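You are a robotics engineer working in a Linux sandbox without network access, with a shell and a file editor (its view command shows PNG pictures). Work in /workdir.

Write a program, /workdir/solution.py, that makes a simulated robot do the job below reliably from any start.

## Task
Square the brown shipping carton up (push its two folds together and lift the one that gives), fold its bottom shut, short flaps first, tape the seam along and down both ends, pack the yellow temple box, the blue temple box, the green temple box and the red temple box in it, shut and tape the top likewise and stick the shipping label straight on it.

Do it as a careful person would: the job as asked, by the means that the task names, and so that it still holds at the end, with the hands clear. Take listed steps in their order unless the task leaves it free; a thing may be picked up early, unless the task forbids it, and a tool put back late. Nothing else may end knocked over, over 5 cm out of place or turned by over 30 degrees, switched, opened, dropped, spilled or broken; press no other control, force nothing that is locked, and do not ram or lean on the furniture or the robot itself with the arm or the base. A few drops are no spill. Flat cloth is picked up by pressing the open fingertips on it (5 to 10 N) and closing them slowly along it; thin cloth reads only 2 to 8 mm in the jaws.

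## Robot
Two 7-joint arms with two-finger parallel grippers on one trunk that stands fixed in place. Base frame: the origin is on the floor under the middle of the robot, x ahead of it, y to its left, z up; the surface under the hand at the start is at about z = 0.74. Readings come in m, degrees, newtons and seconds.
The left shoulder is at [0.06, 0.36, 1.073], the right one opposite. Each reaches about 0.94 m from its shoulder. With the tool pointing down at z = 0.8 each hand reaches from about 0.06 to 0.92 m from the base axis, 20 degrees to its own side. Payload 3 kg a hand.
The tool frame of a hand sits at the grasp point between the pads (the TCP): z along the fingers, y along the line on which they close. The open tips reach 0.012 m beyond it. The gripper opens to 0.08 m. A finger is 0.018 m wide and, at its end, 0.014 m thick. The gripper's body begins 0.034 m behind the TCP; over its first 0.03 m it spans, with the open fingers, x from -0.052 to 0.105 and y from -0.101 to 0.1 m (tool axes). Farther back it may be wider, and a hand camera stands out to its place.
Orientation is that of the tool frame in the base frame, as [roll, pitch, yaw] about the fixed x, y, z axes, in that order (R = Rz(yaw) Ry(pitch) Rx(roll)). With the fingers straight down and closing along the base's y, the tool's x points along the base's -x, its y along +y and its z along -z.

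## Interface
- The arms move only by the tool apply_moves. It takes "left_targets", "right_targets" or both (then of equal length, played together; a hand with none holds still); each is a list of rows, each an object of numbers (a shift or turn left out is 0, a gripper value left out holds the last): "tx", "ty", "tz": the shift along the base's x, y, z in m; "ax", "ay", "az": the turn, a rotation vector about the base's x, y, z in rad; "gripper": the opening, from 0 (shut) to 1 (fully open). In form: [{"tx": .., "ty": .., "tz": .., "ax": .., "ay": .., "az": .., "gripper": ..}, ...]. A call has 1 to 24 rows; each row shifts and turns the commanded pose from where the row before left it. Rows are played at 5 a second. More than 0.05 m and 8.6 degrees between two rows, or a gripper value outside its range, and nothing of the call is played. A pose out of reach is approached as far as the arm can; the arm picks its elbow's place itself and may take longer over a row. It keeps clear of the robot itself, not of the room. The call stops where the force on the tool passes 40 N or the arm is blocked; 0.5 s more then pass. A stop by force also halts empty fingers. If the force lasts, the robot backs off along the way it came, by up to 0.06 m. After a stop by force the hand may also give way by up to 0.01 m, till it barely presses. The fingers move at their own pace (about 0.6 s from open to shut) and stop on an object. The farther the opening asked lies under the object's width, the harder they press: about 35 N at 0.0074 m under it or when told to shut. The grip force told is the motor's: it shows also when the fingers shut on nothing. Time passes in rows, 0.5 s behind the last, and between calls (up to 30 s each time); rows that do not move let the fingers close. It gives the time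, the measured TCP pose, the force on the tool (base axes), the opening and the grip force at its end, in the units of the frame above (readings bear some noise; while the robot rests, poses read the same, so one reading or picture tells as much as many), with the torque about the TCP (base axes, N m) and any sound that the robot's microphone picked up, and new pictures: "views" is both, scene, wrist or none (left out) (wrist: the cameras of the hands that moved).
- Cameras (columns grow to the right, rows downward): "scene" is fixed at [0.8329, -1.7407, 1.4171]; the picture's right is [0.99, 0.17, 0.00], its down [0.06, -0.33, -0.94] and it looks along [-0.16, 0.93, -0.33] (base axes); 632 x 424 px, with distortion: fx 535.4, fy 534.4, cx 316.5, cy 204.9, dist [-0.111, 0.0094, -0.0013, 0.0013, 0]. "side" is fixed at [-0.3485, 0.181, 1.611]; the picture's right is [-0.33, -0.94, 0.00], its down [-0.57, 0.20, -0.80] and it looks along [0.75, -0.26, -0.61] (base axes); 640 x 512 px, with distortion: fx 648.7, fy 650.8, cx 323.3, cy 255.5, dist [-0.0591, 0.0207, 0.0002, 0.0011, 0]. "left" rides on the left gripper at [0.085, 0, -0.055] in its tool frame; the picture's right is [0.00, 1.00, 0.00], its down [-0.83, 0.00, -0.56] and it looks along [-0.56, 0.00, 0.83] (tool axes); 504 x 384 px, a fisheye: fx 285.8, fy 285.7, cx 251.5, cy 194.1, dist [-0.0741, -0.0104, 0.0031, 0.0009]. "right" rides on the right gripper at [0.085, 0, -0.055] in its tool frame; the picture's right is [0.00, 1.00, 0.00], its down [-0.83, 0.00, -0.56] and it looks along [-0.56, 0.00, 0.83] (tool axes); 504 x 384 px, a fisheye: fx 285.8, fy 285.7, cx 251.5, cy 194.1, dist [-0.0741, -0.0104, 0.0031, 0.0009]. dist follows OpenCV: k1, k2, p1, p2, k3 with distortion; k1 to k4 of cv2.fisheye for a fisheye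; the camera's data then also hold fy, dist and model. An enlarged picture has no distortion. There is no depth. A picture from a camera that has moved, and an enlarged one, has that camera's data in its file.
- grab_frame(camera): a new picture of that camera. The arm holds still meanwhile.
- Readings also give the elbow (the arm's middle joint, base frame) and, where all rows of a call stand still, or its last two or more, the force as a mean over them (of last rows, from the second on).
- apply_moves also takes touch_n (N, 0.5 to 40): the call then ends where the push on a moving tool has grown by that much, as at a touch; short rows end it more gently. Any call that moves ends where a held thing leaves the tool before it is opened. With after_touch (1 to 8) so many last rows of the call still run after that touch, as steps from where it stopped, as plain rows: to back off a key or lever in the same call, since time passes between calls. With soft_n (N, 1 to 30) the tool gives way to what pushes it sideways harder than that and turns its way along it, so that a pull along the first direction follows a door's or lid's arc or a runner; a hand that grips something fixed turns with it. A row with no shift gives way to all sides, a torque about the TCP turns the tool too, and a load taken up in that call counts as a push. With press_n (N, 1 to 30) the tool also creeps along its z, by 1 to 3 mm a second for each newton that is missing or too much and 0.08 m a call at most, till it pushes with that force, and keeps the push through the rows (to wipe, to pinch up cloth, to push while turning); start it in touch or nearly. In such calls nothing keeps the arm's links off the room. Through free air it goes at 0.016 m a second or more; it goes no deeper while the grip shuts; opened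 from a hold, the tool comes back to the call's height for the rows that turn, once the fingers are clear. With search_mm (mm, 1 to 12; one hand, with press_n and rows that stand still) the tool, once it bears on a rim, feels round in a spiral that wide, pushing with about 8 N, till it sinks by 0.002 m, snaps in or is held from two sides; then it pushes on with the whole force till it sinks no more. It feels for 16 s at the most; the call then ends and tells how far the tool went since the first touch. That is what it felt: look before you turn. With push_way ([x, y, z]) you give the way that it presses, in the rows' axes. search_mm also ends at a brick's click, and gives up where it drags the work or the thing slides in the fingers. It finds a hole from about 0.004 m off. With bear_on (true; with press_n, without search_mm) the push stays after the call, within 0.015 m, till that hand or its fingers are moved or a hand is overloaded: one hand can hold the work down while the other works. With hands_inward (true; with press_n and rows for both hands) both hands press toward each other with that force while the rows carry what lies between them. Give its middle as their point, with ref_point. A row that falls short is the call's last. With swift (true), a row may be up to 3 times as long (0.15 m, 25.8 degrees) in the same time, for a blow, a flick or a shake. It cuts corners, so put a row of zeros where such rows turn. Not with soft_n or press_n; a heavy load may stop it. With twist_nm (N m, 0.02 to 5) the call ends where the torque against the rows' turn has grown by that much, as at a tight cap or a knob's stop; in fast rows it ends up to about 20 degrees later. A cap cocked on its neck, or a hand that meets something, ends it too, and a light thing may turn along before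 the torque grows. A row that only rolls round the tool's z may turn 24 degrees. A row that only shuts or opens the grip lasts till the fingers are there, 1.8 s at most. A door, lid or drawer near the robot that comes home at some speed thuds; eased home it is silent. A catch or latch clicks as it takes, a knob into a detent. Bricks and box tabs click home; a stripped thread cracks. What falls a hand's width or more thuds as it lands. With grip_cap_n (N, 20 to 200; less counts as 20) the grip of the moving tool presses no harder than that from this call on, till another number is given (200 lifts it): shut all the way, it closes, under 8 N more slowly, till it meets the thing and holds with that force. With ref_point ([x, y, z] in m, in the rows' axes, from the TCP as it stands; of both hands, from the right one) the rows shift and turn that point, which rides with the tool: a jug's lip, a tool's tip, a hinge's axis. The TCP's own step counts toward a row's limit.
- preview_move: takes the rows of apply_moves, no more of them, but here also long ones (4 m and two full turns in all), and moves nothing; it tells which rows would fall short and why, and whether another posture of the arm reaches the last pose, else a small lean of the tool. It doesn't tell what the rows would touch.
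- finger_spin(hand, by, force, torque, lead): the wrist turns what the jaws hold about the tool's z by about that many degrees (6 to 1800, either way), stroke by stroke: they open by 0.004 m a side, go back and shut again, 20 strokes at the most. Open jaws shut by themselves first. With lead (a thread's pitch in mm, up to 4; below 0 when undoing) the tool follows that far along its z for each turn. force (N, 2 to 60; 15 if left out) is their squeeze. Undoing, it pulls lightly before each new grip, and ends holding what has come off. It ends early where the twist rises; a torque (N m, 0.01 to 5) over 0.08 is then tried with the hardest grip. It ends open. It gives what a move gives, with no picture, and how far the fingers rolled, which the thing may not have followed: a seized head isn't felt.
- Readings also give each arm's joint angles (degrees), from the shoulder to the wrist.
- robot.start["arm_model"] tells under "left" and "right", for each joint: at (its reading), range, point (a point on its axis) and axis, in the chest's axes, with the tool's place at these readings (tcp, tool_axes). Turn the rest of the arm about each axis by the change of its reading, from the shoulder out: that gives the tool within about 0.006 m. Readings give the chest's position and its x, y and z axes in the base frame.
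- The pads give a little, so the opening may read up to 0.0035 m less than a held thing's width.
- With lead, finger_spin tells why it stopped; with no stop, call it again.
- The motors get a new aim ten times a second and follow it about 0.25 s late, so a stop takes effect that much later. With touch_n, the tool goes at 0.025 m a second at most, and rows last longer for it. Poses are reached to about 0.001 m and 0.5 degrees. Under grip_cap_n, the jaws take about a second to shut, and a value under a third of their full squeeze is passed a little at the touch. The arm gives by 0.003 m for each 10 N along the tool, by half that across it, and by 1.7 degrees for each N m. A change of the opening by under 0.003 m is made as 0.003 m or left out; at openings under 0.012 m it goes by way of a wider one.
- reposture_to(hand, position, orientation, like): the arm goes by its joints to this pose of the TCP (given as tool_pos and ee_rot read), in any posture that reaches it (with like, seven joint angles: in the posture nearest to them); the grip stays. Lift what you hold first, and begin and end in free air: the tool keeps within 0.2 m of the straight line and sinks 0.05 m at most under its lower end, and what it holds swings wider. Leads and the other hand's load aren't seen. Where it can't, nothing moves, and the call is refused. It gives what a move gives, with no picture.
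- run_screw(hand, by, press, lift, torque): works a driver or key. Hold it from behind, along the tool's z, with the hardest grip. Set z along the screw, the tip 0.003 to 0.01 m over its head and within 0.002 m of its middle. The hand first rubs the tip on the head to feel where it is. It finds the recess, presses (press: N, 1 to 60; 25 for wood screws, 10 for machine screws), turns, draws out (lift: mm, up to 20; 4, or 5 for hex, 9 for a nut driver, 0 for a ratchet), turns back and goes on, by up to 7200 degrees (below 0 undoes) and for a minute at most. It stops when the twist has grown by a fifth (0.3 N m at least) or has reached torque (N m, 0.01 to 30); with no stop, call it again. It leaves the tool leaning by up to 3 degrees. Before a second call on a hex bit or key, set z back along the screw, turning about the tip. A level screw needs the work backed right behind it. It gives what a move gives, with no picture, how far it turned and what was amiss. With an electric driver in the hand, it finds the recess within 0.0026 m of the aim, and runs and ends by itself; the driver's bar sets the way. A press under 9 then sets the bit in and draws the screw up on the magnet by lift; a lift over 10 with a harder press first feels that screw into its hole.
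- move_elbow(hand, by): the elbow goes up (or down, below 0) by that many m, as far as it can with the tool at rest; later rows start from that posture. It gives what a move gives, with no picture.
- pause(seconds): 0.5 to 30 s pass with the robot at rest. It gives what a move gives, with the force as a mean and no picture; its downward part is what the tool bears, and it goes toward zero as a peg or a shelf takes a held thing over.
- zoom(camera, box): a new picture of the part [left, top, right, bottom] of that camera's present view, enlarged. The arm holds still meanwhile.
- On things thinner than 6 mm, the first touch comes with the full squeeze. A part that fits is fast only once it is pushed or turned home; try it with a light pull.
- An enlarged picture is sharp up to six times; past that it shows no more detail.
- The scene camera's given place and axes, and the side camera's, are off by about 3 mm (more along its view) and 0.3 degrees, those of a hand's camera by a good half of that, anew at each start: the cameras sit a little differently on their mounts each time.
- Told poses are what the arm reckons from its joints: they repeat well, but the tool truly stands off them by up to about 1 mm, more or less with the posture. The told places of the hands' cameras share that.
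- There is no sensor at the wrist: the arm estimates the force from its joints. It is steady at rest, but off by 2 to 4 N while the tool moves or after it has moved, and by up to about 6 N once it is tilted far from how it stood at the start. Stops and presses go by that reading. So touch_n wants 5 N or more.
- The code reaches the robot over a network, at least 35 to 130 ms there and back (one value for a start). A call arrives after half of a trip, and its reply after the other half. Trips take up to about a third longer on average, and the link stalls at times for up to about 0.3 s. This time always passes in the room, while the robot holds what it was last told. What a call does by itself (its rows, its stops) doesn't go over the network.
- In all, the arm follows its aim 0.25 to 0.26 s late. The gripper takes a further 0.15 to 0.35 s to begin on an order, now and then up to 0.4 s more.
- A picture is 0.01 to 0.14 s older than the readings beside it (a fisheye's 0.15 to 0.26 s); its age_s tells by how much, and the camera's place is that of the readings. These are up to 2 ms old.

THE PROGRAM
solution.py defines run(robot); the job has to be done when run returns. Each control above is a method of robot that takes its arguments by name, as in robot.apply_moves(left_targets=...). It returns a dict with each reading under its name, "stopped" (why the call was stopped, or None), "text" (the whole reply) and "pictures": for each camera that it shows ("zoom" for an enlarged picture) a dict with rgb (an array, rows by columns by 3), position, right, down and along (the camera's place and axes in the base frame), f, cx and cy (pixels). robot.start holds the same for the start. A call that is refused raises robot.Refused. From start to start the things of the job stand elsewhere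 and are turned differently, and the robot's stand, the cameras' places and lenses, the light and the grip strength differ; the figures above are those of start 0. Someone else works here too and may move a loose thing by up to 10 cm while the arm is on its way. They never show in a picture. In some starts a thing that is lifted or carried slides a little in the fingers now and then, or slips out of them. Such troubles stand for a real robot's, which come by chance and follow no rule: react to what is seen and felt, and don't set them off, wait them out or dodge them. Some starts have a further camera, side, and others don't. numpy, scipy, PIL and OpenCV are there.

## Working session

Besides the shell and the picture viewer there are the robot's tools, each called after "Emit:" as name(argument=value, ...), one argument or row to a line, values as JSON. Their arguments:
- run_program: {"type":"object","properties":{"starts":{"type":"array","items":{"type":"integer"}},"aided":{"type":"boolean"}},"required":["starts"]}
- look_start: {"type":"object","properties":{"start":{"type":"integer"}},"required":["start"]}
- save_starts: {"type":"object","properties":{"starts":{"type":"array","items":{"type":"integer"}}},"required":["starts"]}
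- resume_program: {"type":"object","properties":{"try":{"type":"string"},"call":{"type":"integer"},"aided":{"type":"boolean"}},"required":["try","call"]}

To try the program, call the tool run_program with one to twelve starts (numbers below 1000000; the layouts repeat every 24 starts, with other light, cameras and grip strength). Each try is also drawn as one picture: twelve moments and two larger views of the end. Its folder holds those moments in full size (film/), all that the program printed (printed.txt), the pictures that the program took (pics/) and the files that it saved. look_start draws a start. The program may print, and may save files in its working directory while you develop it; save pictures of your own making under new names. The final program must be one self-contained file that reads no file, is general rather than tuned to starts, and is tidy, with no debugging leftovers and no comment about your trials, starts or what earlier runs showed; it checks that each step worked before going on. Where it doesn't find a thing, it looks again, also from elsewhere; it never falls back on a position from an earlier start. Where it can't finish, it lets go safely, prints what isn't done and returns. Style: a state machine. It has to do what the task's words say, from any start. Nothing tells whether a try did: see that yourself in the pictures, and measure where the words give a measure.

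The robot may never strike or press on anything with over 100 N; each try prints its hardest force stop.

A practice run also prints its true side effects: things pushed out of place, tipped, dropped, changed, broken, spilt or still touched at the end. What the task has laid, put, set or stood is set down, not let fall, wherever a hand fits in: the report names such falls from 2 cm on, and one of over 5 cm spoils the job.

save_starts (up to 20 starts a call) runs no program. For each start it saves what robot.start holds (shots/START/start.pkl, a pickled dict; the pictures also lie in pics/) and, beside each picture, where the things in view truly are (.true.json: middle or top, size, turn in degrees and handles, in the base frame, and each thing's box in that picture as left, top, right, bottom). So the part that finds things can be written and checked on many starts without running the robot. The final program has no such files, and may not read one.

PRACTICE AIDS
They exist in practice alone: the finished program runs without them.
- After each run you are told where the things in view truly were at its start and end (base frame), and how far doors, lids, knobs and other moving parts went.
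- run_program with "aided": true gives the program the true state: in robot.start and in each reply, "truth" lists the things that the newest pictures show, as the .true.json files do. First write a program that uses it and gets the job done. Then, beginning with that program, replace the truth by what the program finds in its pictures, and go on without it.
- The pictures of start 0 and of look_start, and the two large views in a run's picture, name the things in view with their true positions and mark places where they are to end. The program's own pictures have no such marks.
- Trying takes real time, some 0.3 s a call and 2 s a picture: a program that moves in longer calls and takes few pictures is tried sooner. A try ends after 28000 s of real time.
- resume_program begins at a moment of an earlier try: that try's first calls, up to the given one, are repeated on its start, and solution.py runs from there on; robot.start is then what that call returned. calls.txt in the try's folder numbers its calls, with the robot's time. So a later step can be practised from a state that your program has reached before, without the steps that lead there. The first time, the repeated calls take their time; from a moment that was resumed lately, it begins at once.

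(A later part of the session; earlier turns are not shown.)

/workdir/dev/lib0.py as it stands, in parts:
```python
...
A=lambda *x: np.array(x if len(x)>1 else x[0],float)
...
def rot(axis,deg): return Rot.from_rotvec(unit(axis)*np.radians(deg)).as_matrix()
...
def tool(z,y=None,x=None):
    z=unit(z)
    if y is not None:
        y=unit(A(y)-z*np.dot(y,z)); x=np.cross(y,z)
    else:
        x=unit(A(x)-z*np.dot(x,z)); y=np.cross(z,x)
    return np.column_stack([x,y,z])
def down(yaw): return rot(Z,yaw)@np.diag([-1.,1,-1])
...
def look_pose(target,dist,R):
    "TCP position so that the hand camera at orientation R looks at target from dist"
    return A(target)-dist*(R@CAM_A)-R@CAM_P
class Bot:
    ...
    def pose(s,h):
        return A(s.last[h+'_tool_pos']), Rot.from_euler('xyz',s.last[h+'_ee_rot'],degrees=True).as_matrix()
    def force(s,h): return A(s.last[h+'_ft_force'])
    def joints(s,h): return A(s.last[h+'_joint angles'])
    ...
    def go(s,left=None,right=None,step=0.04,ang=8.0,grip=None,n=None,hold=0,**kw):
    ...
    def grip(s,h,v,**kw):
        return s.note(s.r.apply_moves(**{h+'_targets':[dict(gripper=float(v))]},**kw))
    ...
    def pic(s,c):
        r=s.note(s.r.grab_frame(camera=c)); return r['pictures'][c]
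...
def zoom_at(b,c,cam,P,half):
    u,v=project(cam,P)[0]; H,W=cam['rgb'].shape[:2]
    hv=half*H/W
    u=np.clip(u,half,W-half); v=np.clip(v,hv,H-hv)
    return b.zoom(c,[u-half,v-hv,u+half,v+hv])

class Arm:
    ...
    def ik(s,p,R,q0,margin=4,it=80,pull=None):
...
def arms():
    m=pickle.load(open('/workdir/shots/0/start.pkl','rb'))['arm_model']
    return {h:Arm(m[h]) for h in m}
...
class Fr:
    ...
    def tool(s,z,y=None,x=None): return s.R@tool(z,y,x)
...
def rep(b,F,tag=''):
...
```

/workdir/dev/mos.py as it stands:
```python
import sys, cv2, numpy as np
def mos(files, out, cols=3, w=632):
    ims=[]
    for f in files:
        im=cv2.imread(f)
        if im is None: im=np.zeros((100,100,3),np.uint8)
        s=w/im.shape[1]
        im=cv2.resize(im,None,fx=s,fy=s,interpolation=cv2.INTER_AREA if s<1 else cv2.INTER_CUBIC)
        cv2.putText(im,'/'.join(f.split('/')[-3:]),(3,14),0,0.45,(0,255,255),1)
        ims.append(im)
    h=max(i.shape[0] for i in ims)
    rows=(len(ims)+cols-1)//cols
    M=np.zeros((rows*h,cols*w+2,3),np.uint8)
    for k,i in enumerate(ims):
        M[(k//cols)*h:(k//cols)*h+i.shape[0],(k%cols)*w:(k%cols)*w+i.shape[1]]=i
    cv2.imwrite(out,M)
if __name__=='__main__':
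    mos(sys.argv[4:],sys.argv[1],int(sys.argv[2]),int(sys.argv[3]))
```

View /workdir/dev/m.png

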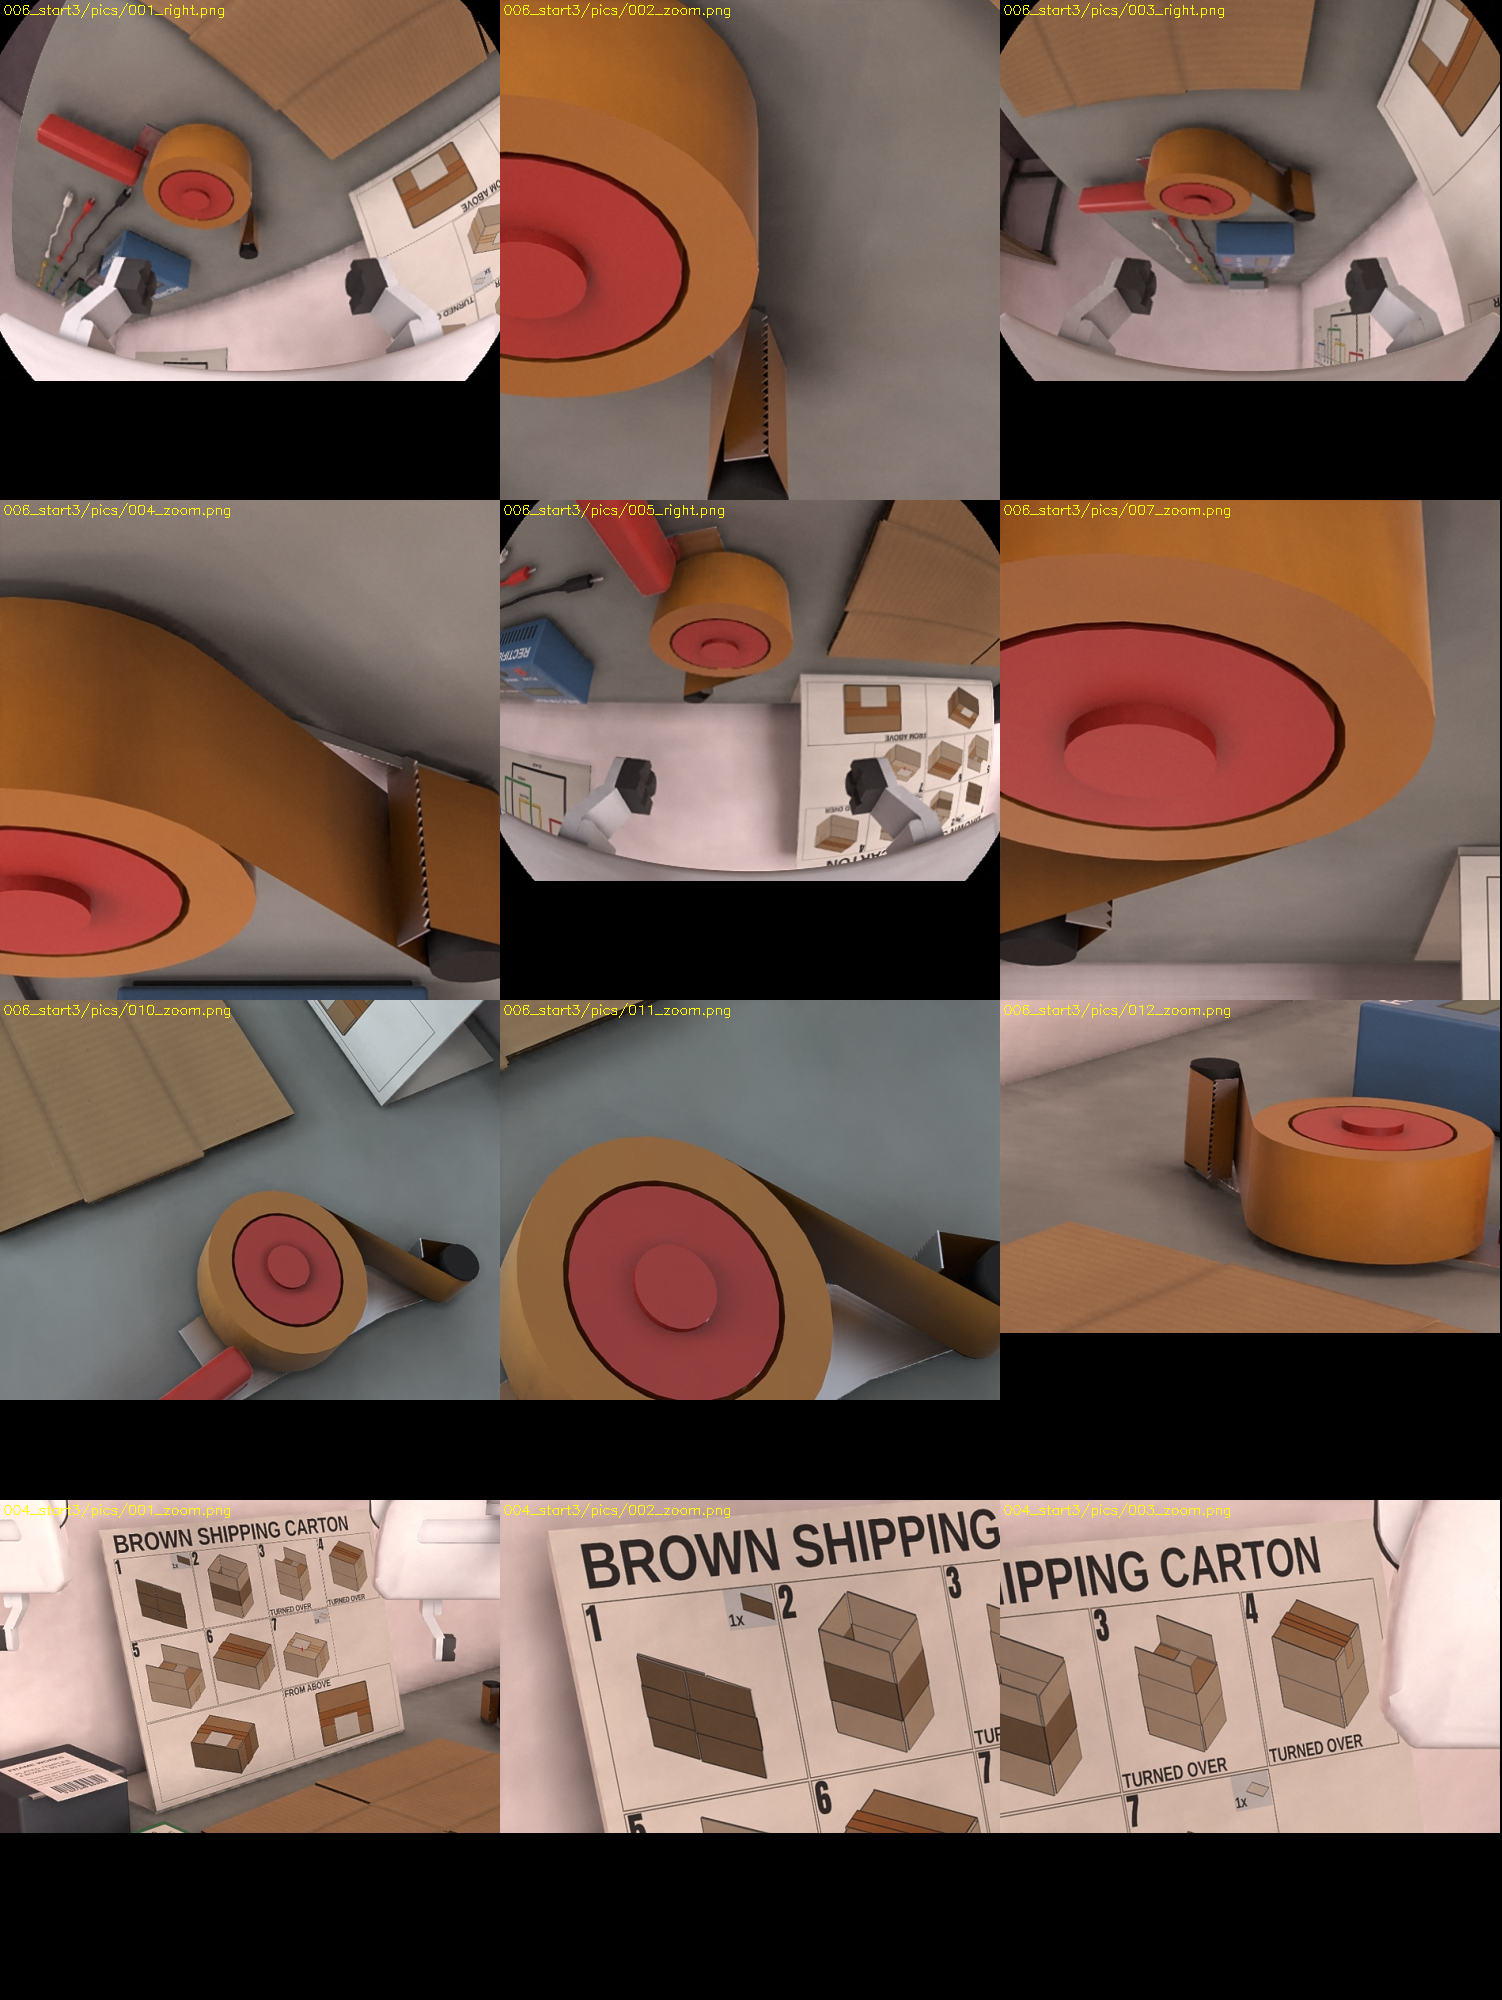

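```bash
cd /workdir; cat > dev/tab3.py <<'E'
import sys; sys.path.insert(0,'/workdir/dev')
from lib0 import *
AR=arms(); R_=AR['right']
print(R_.lo,R_.hi,R_.at); print(AR['left'].lo,AR['left'].hi)
ROL=A(0.235,-0.0325,0)
def gunR(F,g):
    a=np.sin(np.radians(g))*F.u-np.cos(np.radians(g))*Z; n=-F.v
    return np.column_stack([a,np.cross(n,a),n])
def gripR(th,side):
    t=np.radians(th); z=A(np.sin(t),0,-np.cos(t))
    return tool(z,x=(-side,0,0))
rng=np.random.default_rng(0)
for yaw,c in((-45,(0.645,-0.168)),(-45,(0.68,-0.25)),(-25,(0.66,-0.2))):
  F=Fr((c[0],c[1],0.74),yaw)
  for th in(0,30,45):
    for side in(1,-1):
      path=[]
      for H in (0.187,0.105):
        path.append([(0.132,H-0.05,-20),(0.132,H,-15),(0.12,H+0.012,-10),(0,H+0.012,0),(-0.06,H+0.012,30),(-0.12,H+0.012,60),(-0.132,H,65),(-0.132,H-0.06,65),(-0.14,H-0.06,30)])
      out=''
      for P in path:
        best=None
        for tr in range(8):
            q=R_.at+rng.normal(size=7)*A(30,20,30,10,40,40,90)*(tr>0); q=np.clip(q,R_.lo+5,R_.hi-5); Q=[];E=[]
            for k,(u,z,g) in enumerate(P):
                Rg=gunR(F,g); p=F(u,0,z)+Rg@(A(0.03,0,0)-ROL); R=Rg@gripR(th,side)
                q,e=R_.ik(p,R,q,pull=(R_.lo+R_.hi)/2 if k==0 else None); Q.append(q);E.append(e)
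            Q=A(Q); m=np.minimum(Q-R_.lo,R_.hi-Q).min(0)
            sc=(max(E)<1e-3)*100+m.min()-max(E)*100
            if best is None or sc>best[0]: best=(sc,m,Q,E)
        out+=f' | err{max(best[3]):.3f} marg{best[1].min():.0f}(j{best[1].argmin()+1}) q0{best[2][0].round(0)} q7{best[2][-2].round(0)}'
      print(yaw,c,th,side,out.replace('.','').replace('  ',' '))
E
python3 dev/tab3.py
```

```text
[-164.  -99. -164.    6. -164.  -33. -209.] [164.  99. 164. 174. 164. 179. 119.] [ -0.52 -16.1    4.76 143.68   1.7   52.41   2.99]
[-164.  -99. -164.    6. -164.  -33. -209.] [164.  99. 164. 174. 164. 179. 119.]
-45 (0.645, -0.168) 0 1  | err0055 marg4(j2) q0[-22 29 17 102 112 57 60] q7[ 129 -95 -105 148 160  53 -149] | err0013 marg4(j2) q0[-26 39 22 100 111 58 52] q7[ -48  95  67 144 151  54 -143]
-45 (0.645, -0.168) 0 -1  | err0089 marg4(j5) q0[ -13  28  6 102 115  61 -118] q7[ -43 -28  86 149 160  58 -205] | err0112 marg4(j3) q0[ -15  37  8 101 116  63 -126] q7[ -67 -30 110 148 160  68 -205]
-45 (0.645, -0.168) 30 1  | err0000 marg4(j5) q0[-10 28  4 94 75 52 93] q7[-37 -88 102 129 160  5 47] | err0000 marg4(j7) q0[ -64  92  85  97 -51  32 -205] q7[ -11  39  66 146 -147  83 -106]
-45 (0.645, -0.168) 30 -1  | err0000 marg4(j5) q0[-14 28 10 94 73 51 -87] q7[ -37 -88 102 129 160  5 -133] | err0016 marg4(j2) q0[-19 35 16 95 74 46 -95] q7[ -38 -95 110 125 160  3 -123]
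-45 (0.645, -0.168) 45 1  | err0000 marg11(j7) q0[ 121 -83 -87  87 -51  56 -198] q7[ 112  9 -52 139 -104  52 -105] | err0000 marg4(j7) q0[ -59  80  82  90 -44  45 -205] q7[ -74 -25 134 136 -105  46 -92]
-45 (0.645, -0.168) 45 -1  | err0000 marg34(j4) q0[ 122 -65 -102  89 -24  46 -31] q7[ 68  5  -7 140 -107  57  73] | err0000 marg8(j6) q0[ 122 -71 -106  91 -28  40 -33] q7[140 82 -74 145 -6 -8 30]
-45 (0.68, -0.25) 0 1  | err0020 marg4(j5) q0[-29 38 19 90 101 59 67] q7[ 120 -52 -97 153 160  53 -107] | err0000 marg4(j5) q0[-32 47 23 88 100 58 60] q7[-38 41 61 152 154 69 -94]
-45 (0.68, -0.25) 0 -1  | err0056 marg4(j5) q0[ -24  37  12  90 104  62 -112] q7[ -48 -30  83 156 160  68 -205] | err0082 marg4(j5) q0[ -26  45  15  88 104  62 -119] q7[ -73 -33 107 154 160  79 -205]
-45 (0.68, -0.25) 30 1  | err0006 marg4(j2) q0[-17 37  4 80 69 60 97] q7[-37 -95 102 142 160 19 52] | err0027 marg4(j2) q0[ 116 -95 -90  86 -55  42 -205] q7[ 148 -41 -109 153 -160  79 -108]
-45 (0.68, -0.25) 30 -1  | err0006 marg4(j2) q0[-24 38 16 80 62 56 -82] q7[ -37 -95 102 142 160  19 -128] | err0069 marg4(j2) q0[-48 55 51 84 32 39 -76] q7[-43 -95 111 153  8 -29 30]
-45 (0.68, -0.25) 45 1  | err0000 marg4(j7) q0[ 126 -92 -76  69 -59  71 -205] q7[ 136 -29 -86 150 -127  74 -115] | err0000 marg4(j5) q0[-12 46 -1 72 56 62 103] q7[134 88 -68 128 160 -1 51]
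-45 (0.68, -0.25) 45 -1  | err0000 marg26(j4) q0[ 125 -72 -100  71 -28  59 -36] q7[ 63  -1 -13 148 -119  52  77] | err0000 marg4(j5) q0[-24 46 17 73 43 57 -72] q7[ -46 -88 112 128 160  -1 -129]
-25 (0.66, -0.2) 0 1  | err0000 marg4(j4) q0[-26 51 28 73 81 64 79] q7[ -1 -11 29 169 142 77 -48] | err0000 marg6(j4) q0[-23 58 24 71 82 66 73] q7[-32 20 50 163 132 76 -72]
-25 (0.66, -0.2) 0 -1  | err0010 marg4(j4) q0[ -27  51  30  73  79  63 -101] q7[ -44 -38  84 170 158  92 -205] | err0032 marg4(j4) q0[ -26  59  29  71  79  64 -107] q7[ -68 -43 107 167 160 105 -205]
-25 (0.66, -0.2) 30 1  | err0038 marg4(j2) q0[-13 52 11 55 56 73 102] q7[-15 -95 100 165 160 40 48] | err0078 marg4(j2) q0[-13 57 11 58 58 70 96] q7[-15 -95 111 159 160 33 55]
-25 (0.66, -0.2) 30 -1  | err0038 marg4(j2) q0[-20 54 25 56 45 69 -75] q7[ -15 -95 100 165 160  40 -132] | err0078 marg4(j2) q0[-20 59 25 59 45 65 -81] q7[ -15 -95 111 160 160  33 -125]
-25 (0.66, -0.2) 45 1  | err0003 marg4(j5) q0[ -6 65 -3 27 51 89 115] q7[-19 -88 102 158 160 22 45] | err0024 marg4(j2) q0[ -9 64  7 40 43 79 108] q7[-18 -95 116 153 160 20 60]
-25 (0.66, -0.2) 45 -1  | err0002 marg6(j1) q0[ 158 -78 -103  26 -25  86 -52] q7[ 64 -19 -18 165 -144  46  84] | err0024 marg4(j2) q0[-15 65 23 41 28 76 -69] q7[ -18 -95 116 153 160  20 -120]
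```

```bash
cd /workdir; cat >> dev/lib0.py <<'E'

def gunframe(b):
    t=b.truth['red tape gun']; return t
def pitched(yaw,th):
    "tool down, camera on the near side, fingers leaning th degrees toward yaw"
    return rot(Z,yaw)@rot((0,1,0),-th)@down(0)
def heading(yaw): return rot(Z,yaw)[:,0]
E
cat > solution.py <<'E'
import sys; sys.path.insert(0,'/workdir/dev')
from lib0 import *
def gun(b,tag=''):
    t=[t for t in b.last['truth'] if 'gun' in t['name']]
    print(tag,{k:v for k,v in t[0].items() if k not in('box','name')} if t else None, 'F',b.force('right'),'M',b.last['right_moment'],'w',b.last['right_width'],b.last['right_gripper_force'],'err',(b.pose('right')[0]-b.cmd['right'][0]).round(3),b.joints('right').round(0),b.last['stopped'])
    return t[0] if t else None
def run(robot):
    b=Bot(robot)
    b.go(right=(A(0.80,-0.55,0.92),pitched(15,25)),views='wrist')
    t=gun(b,'look')
    h=A(t['handles'][0]); a=heading(t['yaw']); c=heading(t['yaw']+90)
    R=pitched(30,30)
    p=h-0.04*a+0.012*c; p[2]=0.772
    b.go(right=[(p+Z*0.06,R),(p,R)],views='wrist'); gun(b,'straddle')
    b.go(right=(p+heading(160)*0.13,R),step=0.015,views='wrist'); gun(b,'drag')
    b.go(right=(b.cmd['right'][0]+heading(-60)*0.02,R))
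    b.go(right=(b.cmd['right'][0]+Z*0.13+heading(30)*0.06,pitched(20,15)),views='wrist'); t=gun(b,'look')
    h=A(t['handles'][0]); a=heading(t['yaw']); c=heading(t['yaw']+90)
    R=pitched(t['yaw'],15); p=h+0.035*a+Z*0.003
    b.go(right=[(p+Z*0.07,R),(p,R)],views='wrist'); gun(b,'at')
    b.grip('right',0,views='wrist'); gun(b,'grip')
    b.go(right=(p+Z*0.06,R),step=0.01,hold=3,views='both'); gun(b,'lift')
    b.go(right=(p+Z*0.06,R),hold=15,views='both'); gun(b,'lift')
E
```

```text
(no output)
```

Emit:
run_program(
  starts=[3],
  aided=true,
)

```text
start 3: the program ran to its end; ended at 19 s after 9 calls; force stops 0; side effects: none; picture: runs/012_start3/film.png
truly, at the start (base frame, m): brown shipping carton middle [0.645, -0.168, 0.742], turned -45.0 degrees; yellow temple box middle [0.457, -0.094, 0.757], turned 47.0 degrees; brown shipping carton inside top [0.613, -0.2, 0.828], turned -45.0 degrees; blue temple box middle [0.401, -0.038, 0.757], turned 43.0 degrees; green temple box middle [0.564, 0.012, 0.757], turned 46.0 degrees; red temple box middle [0.507, 0.068, 0.757], turned 43.0 degrees; shipping label middle [0.634, 0.139, 0.815], turned -45.0 degrees; label feeder middle [0.653, 0.158, 0.777], turned -45.0 degrees; brown shipping carton left bottom flap middle [0.556, -0.207, 0.749], turned to 0.0 degrees (shut 90.0, open 0.0); brown shipping carton front bottom flap middle [0.578, -0.235, 0.742], turned to 0.0 degrees (shut 90.0, open 0.0); brown shipping carton left wall middle [0.62, -0.144, 0.749], turned to 2.0 degrees (shut 90.0, open 0.0); brown shipping carton back bottom flap middle [0.699, -0.355, 0.752], turned to 0.0 degrees (shut 90.0, open 0.0); brown shipping carton left top flap middle [0.684, -0.08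, 0.749], turned to 0.0 degrees (shut 90.0, open 0.0); brown shipping carton front top flap middle [0.711, -0.102, 0.742], turned to 0.0 degrees (shut 90.0, open 0.0); brown shipping carton right bottom flap middle [0.726, -0.377, 0.745], turned to -0.0 degrees (shut 90.0, open 0.0); brown shipping carton back wall middle [0.765, -0.289, 0.752], turned to 178.0 degrees (shut 90.0, open 0.0)
truly, at the end (base frame, m): brown shipping carton middle [0.645, -0.168, 0.742], turned -45.0 degrees; yellow temple box middle [0.457, -0.094, 0.757], turned 47.0 degrees; brown shipping carton inside top [0.613, -0.2, 0.828], turned -45.0 degrees; blue temple box middle [0.401, -0.038, 0.757], turned 43.0 degrees; green temple box middle [0.564, 0.012, 0.757], turned 46.0 degrees; red temple box middle [0.507, 0.068, 0.757], turned 43.0 degrees; shipping label middle [0.634, 0.139, 0.815], turned -45.0 degrees; red tape gun middle [0.931, -0.442, 0.769], turned 42.0 degrees; black plug middle [1.016, -0.53, 0.746], turned -172.0 degrees; red plug middle [1.036, -0.599, 0.746], turned -172.0 degrees; white plug middle [1.023, -0.636, 0.746], turned -169.0 degrees; label feeder middle [0.653, 0.158, 0.777], turned -45.0 degrees; brown shipping carton right bottom flap middle [0.726, -0.377, 0.745], turned to -0.0 degrees (shut 90.0, open 0.0); brown shipping carton right wall middle [0.79, -0.314, 0.745], turned to 2.0 degrees (shut 90.0, open 0.0); brown shipping carton back bottom flap middle [0.699, -0.355, 0.752], turned to 0.0 degrees (shut 90.0, open 0.0); brown shipping carton back wall middle [0.765, -0.289, 0.752], turned to 178.0 degrees (shut 90.0, open 0.0)
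truly, parts that move: brown shipping carton left bottom flap turns from 90 (shut) to 0 (open) degrees: 0 at the start, 0 to 0 on the way, 0 at the end; brown shipping carton front bottom flap turns from 90 (shut) to 0 (open) degrees: 0 at the start, 0 to 0 on the way, 0 at the end; brown shipping carton left wall turns from 90 (shut) to 0 (open) degrees: 2 at the start, 2 to 2 on the way, 2 at the end; brown shipping carton back bottom flap turns from 90 (shut) to 0 (open) degrees: 0 at the start, 0 to 0 on the way, 0 at the end; brown shipping carton left top flap turns from 90 (shut) to 0 (open) degrees: 0 at the start, 0 to 0 on the way, 0 at the end; brown shipping carton front top flap turns from 90 (shut) to 0 (open) degrees: 0 at the start, 0 to 0 on the way, 0 at the end; brown shipping carton right bottom flap turns from 90 (shut) to 0 (open) degrees: -0 at the start, -0 to -0 on the way, -0 at the end; brown shipping carton back wall turns from 90 (shut) to 0 (open) degrees: 178 at the start, 178 to 178 on the way, 178 at the end
look {'centre': [0.945, -0.449, 0.769], 'size': [0.307, 0.125, 0.058], 'yaw': 55.0, 'tilt': 0, 'foot_top_z': [0.74, 0.798], 'handles': [[0.906, -0.536, 0.769]]} F [-0.4  0.4  0. ] M [-0.17, 0.0, -0.08] w 0.0799 0.2 err [ 0. -0.  0.] [-18.  39.   3.  91.  21.  30. -47.] None
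straddle {'centre': [0.945, -0.449, 0.769], 'size': [0.307, 0.125, 0.058], 'yaw': 55.0, 'tilt': 0, 'foot_top_z': [0.74, 0.798], 'handles': [[0.906, -0.536, 0.769]]} F [ 1.8 -1.1  1. ] M [-0.04, 0.16, -0.02] w 0.0799 0.1 err [ 0. -0. -0.] [-23.  73.  12.  53.  20.  36. -65.] None
drag {'centre': [0.931, -0.442, 0.769], 'size': [0.307, 0.125, 0.058], 'yaw': 42.0, 'tilt': 0, 'foot_top_z': [0.74, 0.798], 'handles': [[0.873, -0.517, 0.769]]} F [ 0.8 -2.4  0.8] M [0.23, 0.22, 0.05] w 0.0799 0.0 err [-0.    -0.002 -0.001] [-33.  51.  22. 100.  27.  13. -77.] None
look {'centre': [0.931, -0.442, 0.769], 'size': [0.307, 0.125, 0.058], 'yaw': 42.0, 'tilt': 0, 'foot_top_z': [0.74, 0.798], 'handles': [[0.873, -0.517, 0.769]]} F [-0.8  0.2 -0.2] M [-0.16, -0.06, -0.13] w 0.0799 0.0 err [-0.    -0.001 -0.   ] [-12.  44.  -1.  82.  13.  42. -41.] None
at {'centre': [0.931, -0.442, 0.769], 'size': [0.307, 0.125, 0.058], 'yaw': 42.0, 'tilt': 0, 'foot_top_z': [0.74, 0.798], 'handles': [[0.873, -0.517, 0.769]]} F [-0.7 -2.6  1.3] M [0.17, -0.03, 0.02] w 0.0799 0.1 err [-0.01  -0.002  0.077] [-13.  79.   4.  26.   8.  66. -55.] None
grip {'centre': [0.931, -0.442, 0.769], 'size': [0.307, 0.125, 0.058], 'yaw': 42.0, 'tilt': 0, 'foot_top_z': [0.74, 0.798], 'handles': [[0.873, -0.517, 0.769]]} F [-0.8 -2.7  1.2] M [0.17, -0.03, 0.02] w 0.0 17.2 err [-0.01  -0.002  0.077] [-13.  79.   4.  26.   8.  66. -55.] None
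lift {'centre': [0.931, -0.442, 0.769], 'size': [0.307, 0.125, 0.058], 'yaw': 42.0, 'tilt': 0, 'foot_top_z': [0.74, 0.798], 'handles': [[0.873, -0.517, 0.769]]} F [1.1 0.3 0.5] M [-0.26, 0.13, -0.08] w 0.0 17.2 err [-0.01  -0.002  0.077] [-15.  70.   9.  33.   4.  67. -53.] None
lift {'centre': [0.931, -0.442, 0.769], 'size': [0.307, 0.125, 0.058], 'yaw': 42.0, 'tilt': 0, 'foot_top_z': [0.74, 0.798], 'handles': [[0.873, -0.517, 0.769]]} F [1.2 0.2 0.4] M [-0.25, 0.13, -0.09] w 0.0 17.5 err [-0.01  -0.002  0.077] [-15.  70.   9.  33.   4.  67. -53.] None
```

```bash
cd /workdir; cat runs/012_start3/calls.txt; cat >> dev/lib0.py <<'E'
def gun(b,tag=''):
    t=[t for t in b.last['truth'] if 'gun' in t['name']]
    print(tag,b.last['t'],(t[0]['handles'][0],t[0]['centre'],t[0]['yaw'],t[0]['tilt']) if t else None, 'F',b.force('right'),'M',b.last['right_moment'],'w',b.last['right_width'],b.last['right_gripper_force'],'err',(b.pose('right')[0]-b.cmd['right'][0]).round(3),b.joints('right').round(0),b.last['stopped'],flush=True)
    return t[0] if t else None
E
cat > solution.py <<'E'
import sys; sys.path.insert(0,'/workdir/dev')
from lib0 import *
def run(robot):
    b=Bot(robot)
    t=gun(b,'look')
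    h=A(t['handles'][0]); a=heading(t['yaw']); c=heading(t['yaw']+90)
    R=pitched(t['yaw'],30)
    p=h-0.035*a+Z*0.003
    b.go(right=[(p+Z*0.06,R),(p,R)],views='wrist'); gun(b,'straddle')
    b.grip('right',0); gun(b,'grip')
    p=p+A(-0.085,-0.02,0)
    b.go(right=(p,pitched(30,30)),step=0.015,views='wrist'); gun(b,'drag')
    b.grip('right',1)
    b.go(right=(b.cmd['right'][0]+Z*0.1+heading(30)*0.06,pitched(30,15)),views='wrist'); t=gun(b,'look')
    h=A(t['handles'][0]); a=heading(t['yaw']); c=heading(t['yaw']+90)
    R=pitched(t['yaw'],15); p=h+0.035*a+Z*0.003
    b.go(right=[(p+Z*0.07,R),(p,R)],views='wrist'); gun(b,'at')
    b.grip('right',0,views='wrist'); gun(b,'grip')
    b.go(right=(p+Z*0.06,R),step=0.01,hold=3,views='both'); gun(b,'lift')
    b.go(right=(p+Z*0.06,R),hold=15,views='both'); gun(b,'lift')
E
```

```text
1 3.0 s apply_moves
2 4.7 s apply_moves
3 7.1 s apply_moves
4 7.9 s apply_moves
5 9.4 s apply_moves
6 11.2 s apply_moves
7 12.8 s apply_moves
8 15.1 s apply_moves
9 19.0 s apply_moves
```

Emit:
resume_program(
  try="012_start3",
  call=5,
  aided=true,
)

```text
start 3: the program ran to its end; ended at 26 s after 9 calls; force stops 0; side effects: ship gun was pushed out of place; ship gun is still touched; picture: runs/013_start3/film.png
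truly, at the start (base frame, m): brown shipping carton middle [0.645, -0.168, 0.742], turned -45.0 degrees; yellow temple box middle [0.457, -0.094, 0.757], turned 47.0 degrees; brown shipping carton inside top [0.613, -0.2, 0.828], turned -45.0 degrees; blue temple box middle [0.401, -0.038, 0.757], turned 43.0 degrees; green temple box middle [0.564, 0.012, 0.757], turned 46.0 degrees; red temple box middle [0.507, 0.068, 0.757], turned 43.0 degrees; shipping label middle [0.634, 0.139, 0.815], turned -45.0 degrees; label feeder middle [0.653, 0.158, 0.777], turned -45.0 degrees; brown shipping carton left bottom flap middle [0.556, -0.207, 0.749], turned to 0.0 degrees (shut 90.0, open 0.0); brown shipping carton front bottom flap middle [0.578, -0.235, 0.742], turned to 0.0 degrees (shut 90.0, open 0.0); brown shipping carton left wall middle [0.62, -0.144, 0.749], turned to 2.0 degrees (shut 90.0, open 0.0); brown shipping carton back bottom flap middle [0.699, -0.355, 0.752], turned to 0.0 degrees (shut 90.0, open 0.0); brown shipping carton left top flap middle [0.684, -0.08, 0.749], turned to 0.0 degrees (shut 90.0, open 0.0); brown shipping carton front top flap middle [0.711, -0.102, 0.742], turned to 0.0 degrees (shut 90.0, open 0.0); brown shipping carton right bottom flap middle [0.726, -0.377, 0.745], turned to -0.0 degrees (shut 90.0, open 0.0); brown shipping carton back wall middle [0.765, -0.289, 0.752], turned to 178.0 degrees (shut 90.0, open 0.0)
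truly, at the end (base frame, m): brown shipping carton middle [0.645, -0.168, 0.742], turned -45.0 degrees; yellow temple box middle [0.457, -0.094, 0.757], turned 47.0 degrees; brown shipping carton inside top [0.613, -0.2, 0.828], turned -45.0 degrees; blue temple box middle [0.401, -0.038, 0.757], turned 43.0 degrees; green temple box middle [0.564, 0.012, 0.757], turned 46.0 degrees; red temple box middle [0.507, 0.068, 0.757], turned 43.0 degrees; shipping label middle [0.634, 0.139, 0.815], turned -45.0 degrees; red tape gun middle [0.861, -0.483, 0.811], turned 30.0 degrees; brown shipping carton right bottom flap middle [0.726, -0.377, 0.745], turned to -0.0 degrees (shut 90.0, open 0.0); brown shipping carton back bottom flap middle [0.699, -0.355, 0.752], turned to 0.0 degrees (shut 90.0, open 0.0); brown shipping carton right wall middle [0.79, -0.314, 0.745], turned to 2.0 degrees (shut 90.0, open 0.0); red plug middle [1.036, -0.599, 0.746], turned -172.0 degrees; white plug middle [1.023, -0.636, 0.746], turned -169.0 degrees; label feeder middle [0.653, 0.158, 0.777], turned -45.0 degrees; brown shipping carton back wall middle [0.765, -0.289, 0.752], turned to 178.0 degrees (shut 90.0, open 0.0); brown shipping carton right top flap middle [0.853, -0.25, 0.745], turned to -0.0 degrees (shut 90.0, open 0.0)
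truly, parts that move: brown shipping carton left bottom flap turns from 90 (shut) to 0 (open) degrees: 0 at the start, 0 to 0 on the way, 0 at the end; brown shipping carton front bottom flap turns from 90 (shut) to 0 (open) degrees: 0 at the start, 0 to 0 on the way, 0 at the end; brown shipping carton left wall turns from 90 (shut) to 0 (open) degrees: 2 at the start, 2 to 2 on the way, 2 at the end; brown shipping carton back bottom flap turns from 90 (shut) to 0 (open) degrees: 0 at the start, 0 to 0 on the way, 0 at the end; brown shipping carton left top flap turns from 90 (shut) to 0 (open) degrees: 0 at the start, 0 to 0 on the way, 0 at the end; brown shipping carton front top flap turns from 90 (shut) to 0 (open) degrees: 0 at the start, 0 to 0 on the way, 0 at the end; brown shipping carton right bottom flap turns from 90 (shut) to 0 (open) degrees: -0 at the start, -0 to -0 on the way, -0 at the end; brown shipping carton back wall turns from 90 (shut) to 0 (open) degrees: 178 at the start, 178 to 178 on the way, 178 at the end
look 9.4 ([0.873, -0.517, 0.769], [0.931, -0.442, 0.769], 42.0, 0) F [-0.8  0.2 -0.2] M [-0.16, -0.06, -0.13] w 0.0799 0.0 err [0. 0. 0.] [-12.  44.  -1.  82.  13.  42. -41.] None
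straddle 11.4 ([0.873, -0.517, 0.769], [0.931, -0.442, 0.769], 42.0, 0) F [-0.1  0.   0.9] M [-0.05, 0.05, -0.05] w 0.0799 0.2 err [ 0. -0.  0.] [-26.  68.  16.  64.  20.  37. -78.] None
grip 12.8 ([0.873, -0.517, 0.769], [0.931, -0.442, 0.769], 42.0, 0) F [-1.6  0.2  1.8] M [0.07, 0.06, 0.04] w 0.022 21.8 err [ 0. -0.  0.] [-26.  68.  16.  64.  20.  38. -78.] None
drag 14.6 ([0.792, -0.543, 0.769], [0.864, -0.481, 0.769], 30.0, 0) F [ 2.8  0.1 -0.4] M [-0.16, 0.0, -0.01] w 0.022 22.1 err [-0.  0. -0.] [-33.  53.  18.  94.  30.  19. -81.] None
look 17.1 ([0.792, -0.543, 0.769], [0.864, -0.481, 0.769], 30.0, 0) F [-1.2 -2.4 -0.3] M [0.13, -0.12, 0.1] w 0.0799 0.1 err [-0.  0. -0.] [-14.  48.  -0.  78.  15.  44. -54.] None
at 18.5 ([0.792, -0.543, 0.769], [0.864, -0.481, 0.769], 30.0, 0) F [-0.1  0.7  0.4] M [-0.18, -0.05, -0.1] w 0.0799 0.1 err [ 0.     0.001 -0.001] [-14.  61.   1.  72.  15.  38. -55.] None
grip 19.9 ([0.792, -0.542, 0.769], [0.864, -0.481, 0.769], 30.0, 0) F [0.6 0.8 1. ] M [-0.21, 0.13, -0.15] w 0.022 22.1 err [-0.     0.001 -0.001] [-14.  61.   1.  72.  15.  38. -55.] None
lift 22.3 ([0.793, -0.543, 0.839], [0.861, -0.483, 0.811], 30.0, 17) F [ 0.1 -0.8 -3. ] M [-0.12, 0.12, -0.14] w 0.022 22.2 err [-0.     0.    -0.001] [-14.  54.   1.  75.  14.  41. -54.] None
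lift 26.1 ([0.793, -0.543, 0.839], [0.861, -0.483, 0.811], 30.0, 17) F [ 0.2 -1.3 -3.7] M [-0.04, 0.04, -0.01] w 0.022 22.6 err [-0.     0.    -0.001] [-14.  54.   1.  75.  14.  41. -54.] None
```

```bash
cd /workdir; cat runs/013_start3/calls.txt | tail -3; cat > solution.py <<'E'
import sys; sys.path.insert(0,'/workdir/dev')
from lib0 import *
def run(robot):
    b=Bot(robot)
    p,R=b.cmd['right']
    for dz in(0.03,0.06,0.10,0.15):
        b.go(right=(p+Z*dz,R),step=0.01,hold=3,views='both'); gun(b,'lift')
    b.go(right=(p+Z*0.2+A(-0.1,0.1,0),R),step=0.03,hold=3,views='both'); gun(b,'lift')
    cam=b.pic('scene'); zoom_at(b,'scene',cam,b.pose('right')[0],110)
    cam=b.pic('side'); zoom_at(b,'side',cam,b.pose('right')[0],130)
    for th in(0,-15,-30,0,15,30,45):
        b.go(right=(None,pitched(30,th)),hold=3,views='both'); gun(b,th)
E
```

```text
12 19.9 s apply_moves
13 22.3 s apply_moves
14 26.1 s apply_moves
```

Emit:
resume_program(
  try="013_start3",
  call=14,
  aided=true,
)

```text
start 3: the program ran to its end; ended at 48 s after 16 calls; force stops 0; side effects: ship gun is still touched; picture: runs/014_start3/film.png
truly, at the start (base frame, m): brown shipping carton middle [0.645, -0.168, 0.742], turned -45.0 degrees; yellow temple box middle [0.457, -0.094, 0.757], turned 47.0 degrees; brown shipping carton inside top [0.613, -0.2, 0.828], turned -45.0 degrees; blue temple box middle [0.401, -0.038, 0.757], turned 43.0 degrees; green temple box middle [0.564, 0.012, 0.757], turned 46.0 degrees; red temple box middle [0.507, 0.068, 0.757], turned 43.0 degrees; shipping label middle [0.634, 0.139, 0.815], turned -45.0 degrees; label feeder middle [0.653, 0.158, 0.777], turned -45.0 degrees; brown shipping carton left bottom flap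 middle [0.556, -0.207, 0.749], turned to 0.0 degrees (shut 90.0, open 0.0); brown shipping carton front bottom flap middle [0.578, -0.235, 0.742], turned to 0.0 degrees (shut 90.0, open 0.0); brown shipping carton left wall middle [0.62, -0.144, 0.749], turned to 2.0 degrees (shut 90.0, open 0.0); brown shipping carton back bottom flap middle [0.699, -0.355, 0.752], turned to 0.0 degrees (shut 90.0, open 0.0); brown shipping carton left top flap middle [0.684, -0.08, 0.749], turned to 0.0 degrees (shut 90.0, open 0.0); brown shipping carton front top flap middle [0.711, -0.102, 0.742], turned to 0.0 degrees (shut 90.0, open 0.0); brown shipping carton right bottom flap middle [0.726, -0.377, 0.745], turned to -0.0 degrees (shut 90.0, open 0.0); brown shipping carton back wall middle [0.765, -0.289, 0.752], turned to 178.0 degrees (shut 90.0, open 0.0)
truly, at the end (base frame, m): brown shipping carton middle [0.645, -0.168, 0.742], turned -45.0 degrees; yellow temple box middle [0.457, -0.094, 0.757], turned 47.0 degrees; brown shipping carton inside top [0.613, -0.2, 0.828], turned -45.0 degrees; blue temple box middle [0.401, -0.038, 0.757], turned 43.0 degrees; green temple box middle [0.564, 0.012, 0.757], turned 46.0 degrees; red temple box middle [0.507, 0.068, 0.757], turned 43.0 degrees; shipping label middle [0.634, 0.139, 0.815], turned -45.0 degrees; red tape gun middle [0.765, -0.381, 1.027], turned 30.0 degrees; label feeder middle [0.653, 0.158, 0.777], turned -45.0 degrees; brown shipping carton back bottom flap middle [0.699, -0.355, 0.752], turned to 0.0 degrees (shut 90.0, open 0.0); brown shipping carton right bottom flap middle [0.726, -0.377, 0.745], turned to -0.0 degrees (shut 90.0, open 0.0); brown shipping carton back wall middle [0.765, -0.289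, 0.752], turned to 178.0 degrees (shut 90.0, open 0.0); brown shipping carton right wall middle [0.79, -0.314, 0.745], turned to 2.0 degrees (shut 90.0, open 0.0); brown shipping carton right top flap middle [0.853, -0.25, 0.745], turned to -0.0 degrees (shut 90.0, open 0.0); brown shipping carton back top flap middle [0.831, -0.222, 0.752], turned to 0.0 degrees (shut 90.0, open 0.0); brown shipping carton front bottom flap middle [0.578, -0.235, 0.742], turned to 0.0 degrees (shut 90.0, open 0.0)
truly, parts that move: brown shipping carton left bottom flap turns from 90 (shut) to 0 (open) degrees: 0 at the start, 0 to 0 on the way, 0 at the end; brown shipping carton front bottom flap turns from 90 (shut) to 0 (open) degrees: 0 at the start, 0 to 0 on the way, 0 at the end; brown shipping carton left wall turns from 90 (shut) to 0 (open) degrees: 2 at the start, 2 to 2 on the way, 2 at the end; brown shipping carton back bottom flap turns from 90 (shut) to 0 (open) degrees: 0 at the start, 0 to 0 on the way, 0 at the end; brown shipping carton left top flap turns from 90 (shut) to 0 (open) degrees: 0 at the start, 0 to 0 on the way, 0 at the end; brown shipping carton front top flap turns from 90 (shut) to 0 (open) degrees: 0 at the start, 0 to 0 on the way, 0 at the end; brown shipping carton right bottom flap turns from 90 (shut) to 0 (open) degrees: -0 at the start, -0 to -0 on the way, -0 at the end; brown shipping carton back wall turns from 90 (shut) to 0 (open) degrees: 178 at the start, 178 to 178 on the way, 178 at the end
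lift 27.9 ([0.794, -0.542, 0.875], [0.858, -0.485, 0.832], 30.0, 27) F [-0.4 -0.7 -2.8] M [-0.23, 0.06, -0.13] w 0.022 22.2 err [ 0. -0.  0.] [-14.  51.   1.  76.  14.  44. -53.] None
lift 29.7 ([0.795, -0.541, 0.906], [0.856, -0.486, 0.859], 30.0, 30) F [-0.6  0.8 -3.7] M [-0.42, 0.29, -0.07] w 0.022 22.0 err [ 0.  0. -0.] [-14.  48.   1.  76.  14.  46. -52.] None
lift 31.7 ([0.794, -0.542, 0.946], [0.856, -0.486, 0.899], 30.0, 30) F [-1.1 -2.6 -3. ] M [-0.12, 0.1, -0.12] w 0.022 22.5 err [-0. -0. -0.] [-14.  45.   0.  75.  13.  50. -52.] None
lift 33.9 ([0.794, -0.541, 0.996], [0.856, -0.486, 0.949], 30.0, 30) F [-0.6 -2.  -2.7] M [-0.17, 0.17, -0.21] w 0.022 22.3 err [-0.  0. -0.] [-14.  42.   0.  73.  12.  55. -50.] None
lift 36.1 ([0.695, -0.441, 1.046], [0.756, -0.386, 0.999], 30.0, 30) F [ 0.8 -0.9 -3. ] M [-0.24, 0.43, -0.04] w 0.022 22.1 err [ 0.  0. -0.] [ -9.  16.   2. 106.  12.  46. -45.] None
0 38.1 ([0.699, -0.439, 1.054], [0.748, -0.39, 0.988], 30.0, 45) F [ 0.4 -1.6 -4.4] M [-0.17, 0.11, 0.0] w 0.022 22.2 err [0. 0. 0.] [ -5.  22.  -1.  94.   0.  64. -36.] None
-15 39.7 ([0.705, -0.436, 1.06], [0.737, -0.397, 0.979], 30.0, 60) F [ 0.6 -0.5 -2.4] M [-0.24, 0.08, 0.0] w 0.022 21.7 err [ 0. -0. -0.] [ -2.  31.  -2.  78.  -7.  83. -32.] None
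-30 41.3 ([0.712, -0.431, 1.063], [0.724, -0.404, 0.973], 31.0, 75) F [-0.8  0.  -0.8] M [-0.05, -0.28, 0.18] w 0.022 21.9 err [-0.     0.    -0.001] [  2.  44.  -4.  57. -13. 104. -32.] None
0 43.3 ([0.699, -0.439, 1.053], [0.747, -0.391, 0.987], 30.0, 45) F [ 0.4 -1.2 -4.3] M [-0.09, 0.19, 0.0] w 0.022 21.7 err [-0.001  0.    -0.   ] [ -3.  22.  -3.  94.   1.  64. -36.] None
15 44.9 ([0.695, -0.441, 1.046], [0.756, -0.386, 0.999], 30.0, 30) F [ 0.1 -0.6 -3.5] M [-0.28, 0.19, -0.11] w 0.022 22.2 err [-0.  0. -0.] [ -7.  17.   0. 106.  12.  46. -45.] None
30 46.5 ([0.693, -0.443, 1.037], [0.762, -0.383, 1.012], 30.0, 15) F [ 0.  -0.3 -4.1] M [-0.33, 0.35, -0.12] w 0.022 22.2 err [-0.    -0.    -0.001] [-13.  14.   6. 114.  32.  32. -62.] None
45 48.1 ([0.693, -0.443, 1.028], [0.765, -0.381, 1.027], 30.0, 0) F [ 1.3  0.6 -4.7] M [-0.38, 0.41, -0.13] w 0.022 21.8 err [ 0.     0.    -0.001] [-20.  13.  14. 118.  63.  25. -90.] None
```

```bash
cd /workdir; d=runs/014_start3; ls $d/pics | grep png | tr '\n' ' '; python3 dev/mos.py dev/m.png 3 520 $d/pics/*zoom.png $(ls $d/pics/*_right.png | sed -n 6p)
```

```text
018_right.png 018_scene.png 019_right.png 019_scene.png 020_right.png 020_scene.png 021_right.png 021_scene.png 022_right.png 022_scene.png 023_right.png 023_scene.png 024_scene.png 025_zoom.png 026_side.png 027_zoom.png 028_right.png 028_scene.png 029_right.png 029_scene.png 030_right.png 030_scene.png 031_right.png 031_scene.png 032_right.png 032_scene.png 033_right.png 033_scene.png 034_right.png 034_scene.png 
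```

View /workdir/dev/m.png

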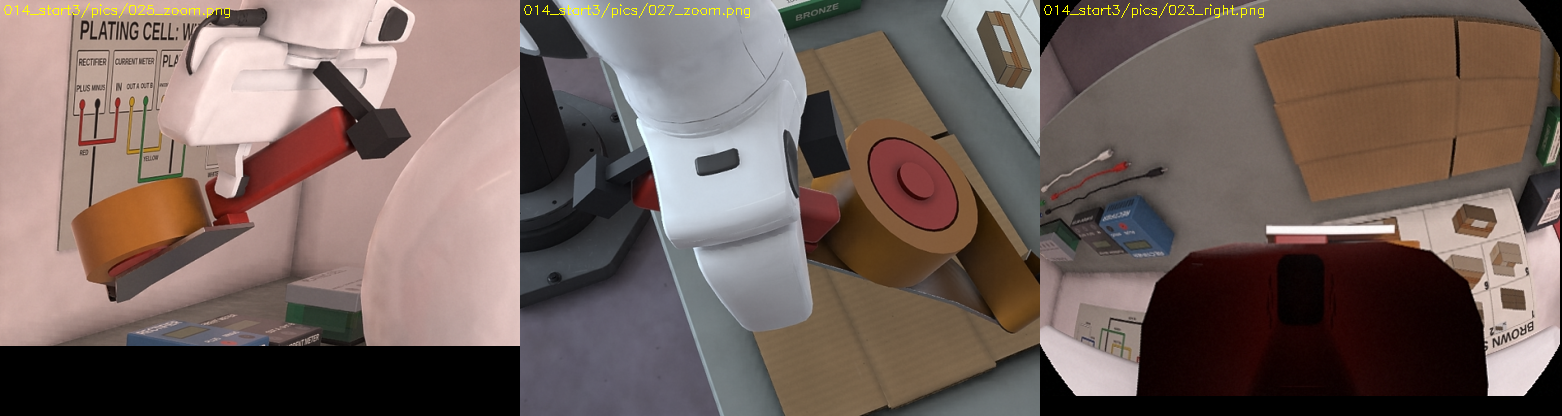

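```bash
cd /workdir
cat >> dev/lib0.py <<'E'
ROL=A(0.235,-0.0325,0.001)
def gunR(F,g):
    a=np.sin(np.radians(g))*F.u-np.cos(np.radians(g))*Z; n=-F.v
    return np.column_stack([a,np.cross(n,a),n])
def gripR(th,side=1):
    t=np.radians(th); return tool(A(np.sin(t),0,-np.cos(t)),x=(-side,0,0))
def gunpose(F,u,v,z,g,at=A(0.034,0,0.004),th=45):
    Rg=gunR(F,g); return (F(u,v,z)+Rg@(at-ROL),Rg@gripR(th))
E
cat > solution.py <<'E'
import sys; sys.path.insert(0,'/workdir/dev')
from lib0 import *
def run(robot):
    b=Bot(robot)
    F=Fr((0.645,-0.168,0.74),-45)
    R=F.R@pitched(0,35)
    b.go(left=(look_pose(F(0.1,0,0.02),0.33,R),R),views='wrist')
    b.go(right=gunpose(F,0.12,0,0.15,45),views='both'); gun(b,'pose')
    b.go(right=gunpose(F,0.16,0,0.05,20),views='both'); gun(b,'pose')
    def see(u,z=0.02):
        cam=b.pic('scene'); zoom_at(b,'scene',cam,F(u,0,z),90)
    see(0.16)
    b.go(right=gunpose(F,0.16,0,0.015,20),step=0.003,touch_n=5,views='wrist'); gun(b,'touch')
    p=b.pose('right')[0]; z=0.015+p[2]-gunpose(F,0.16,0,0.015,20)[0][2]; print('z',z)
    see(0.16)
    for u in(0.13,0.10,0.04):
        b.go(right=gunpose(F,u,0,z,20),step=0.006,hold=2,views='wrist'); gun(b,u); see(u+0.03); rep(b,F)
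E
```

```text
(no output)
```

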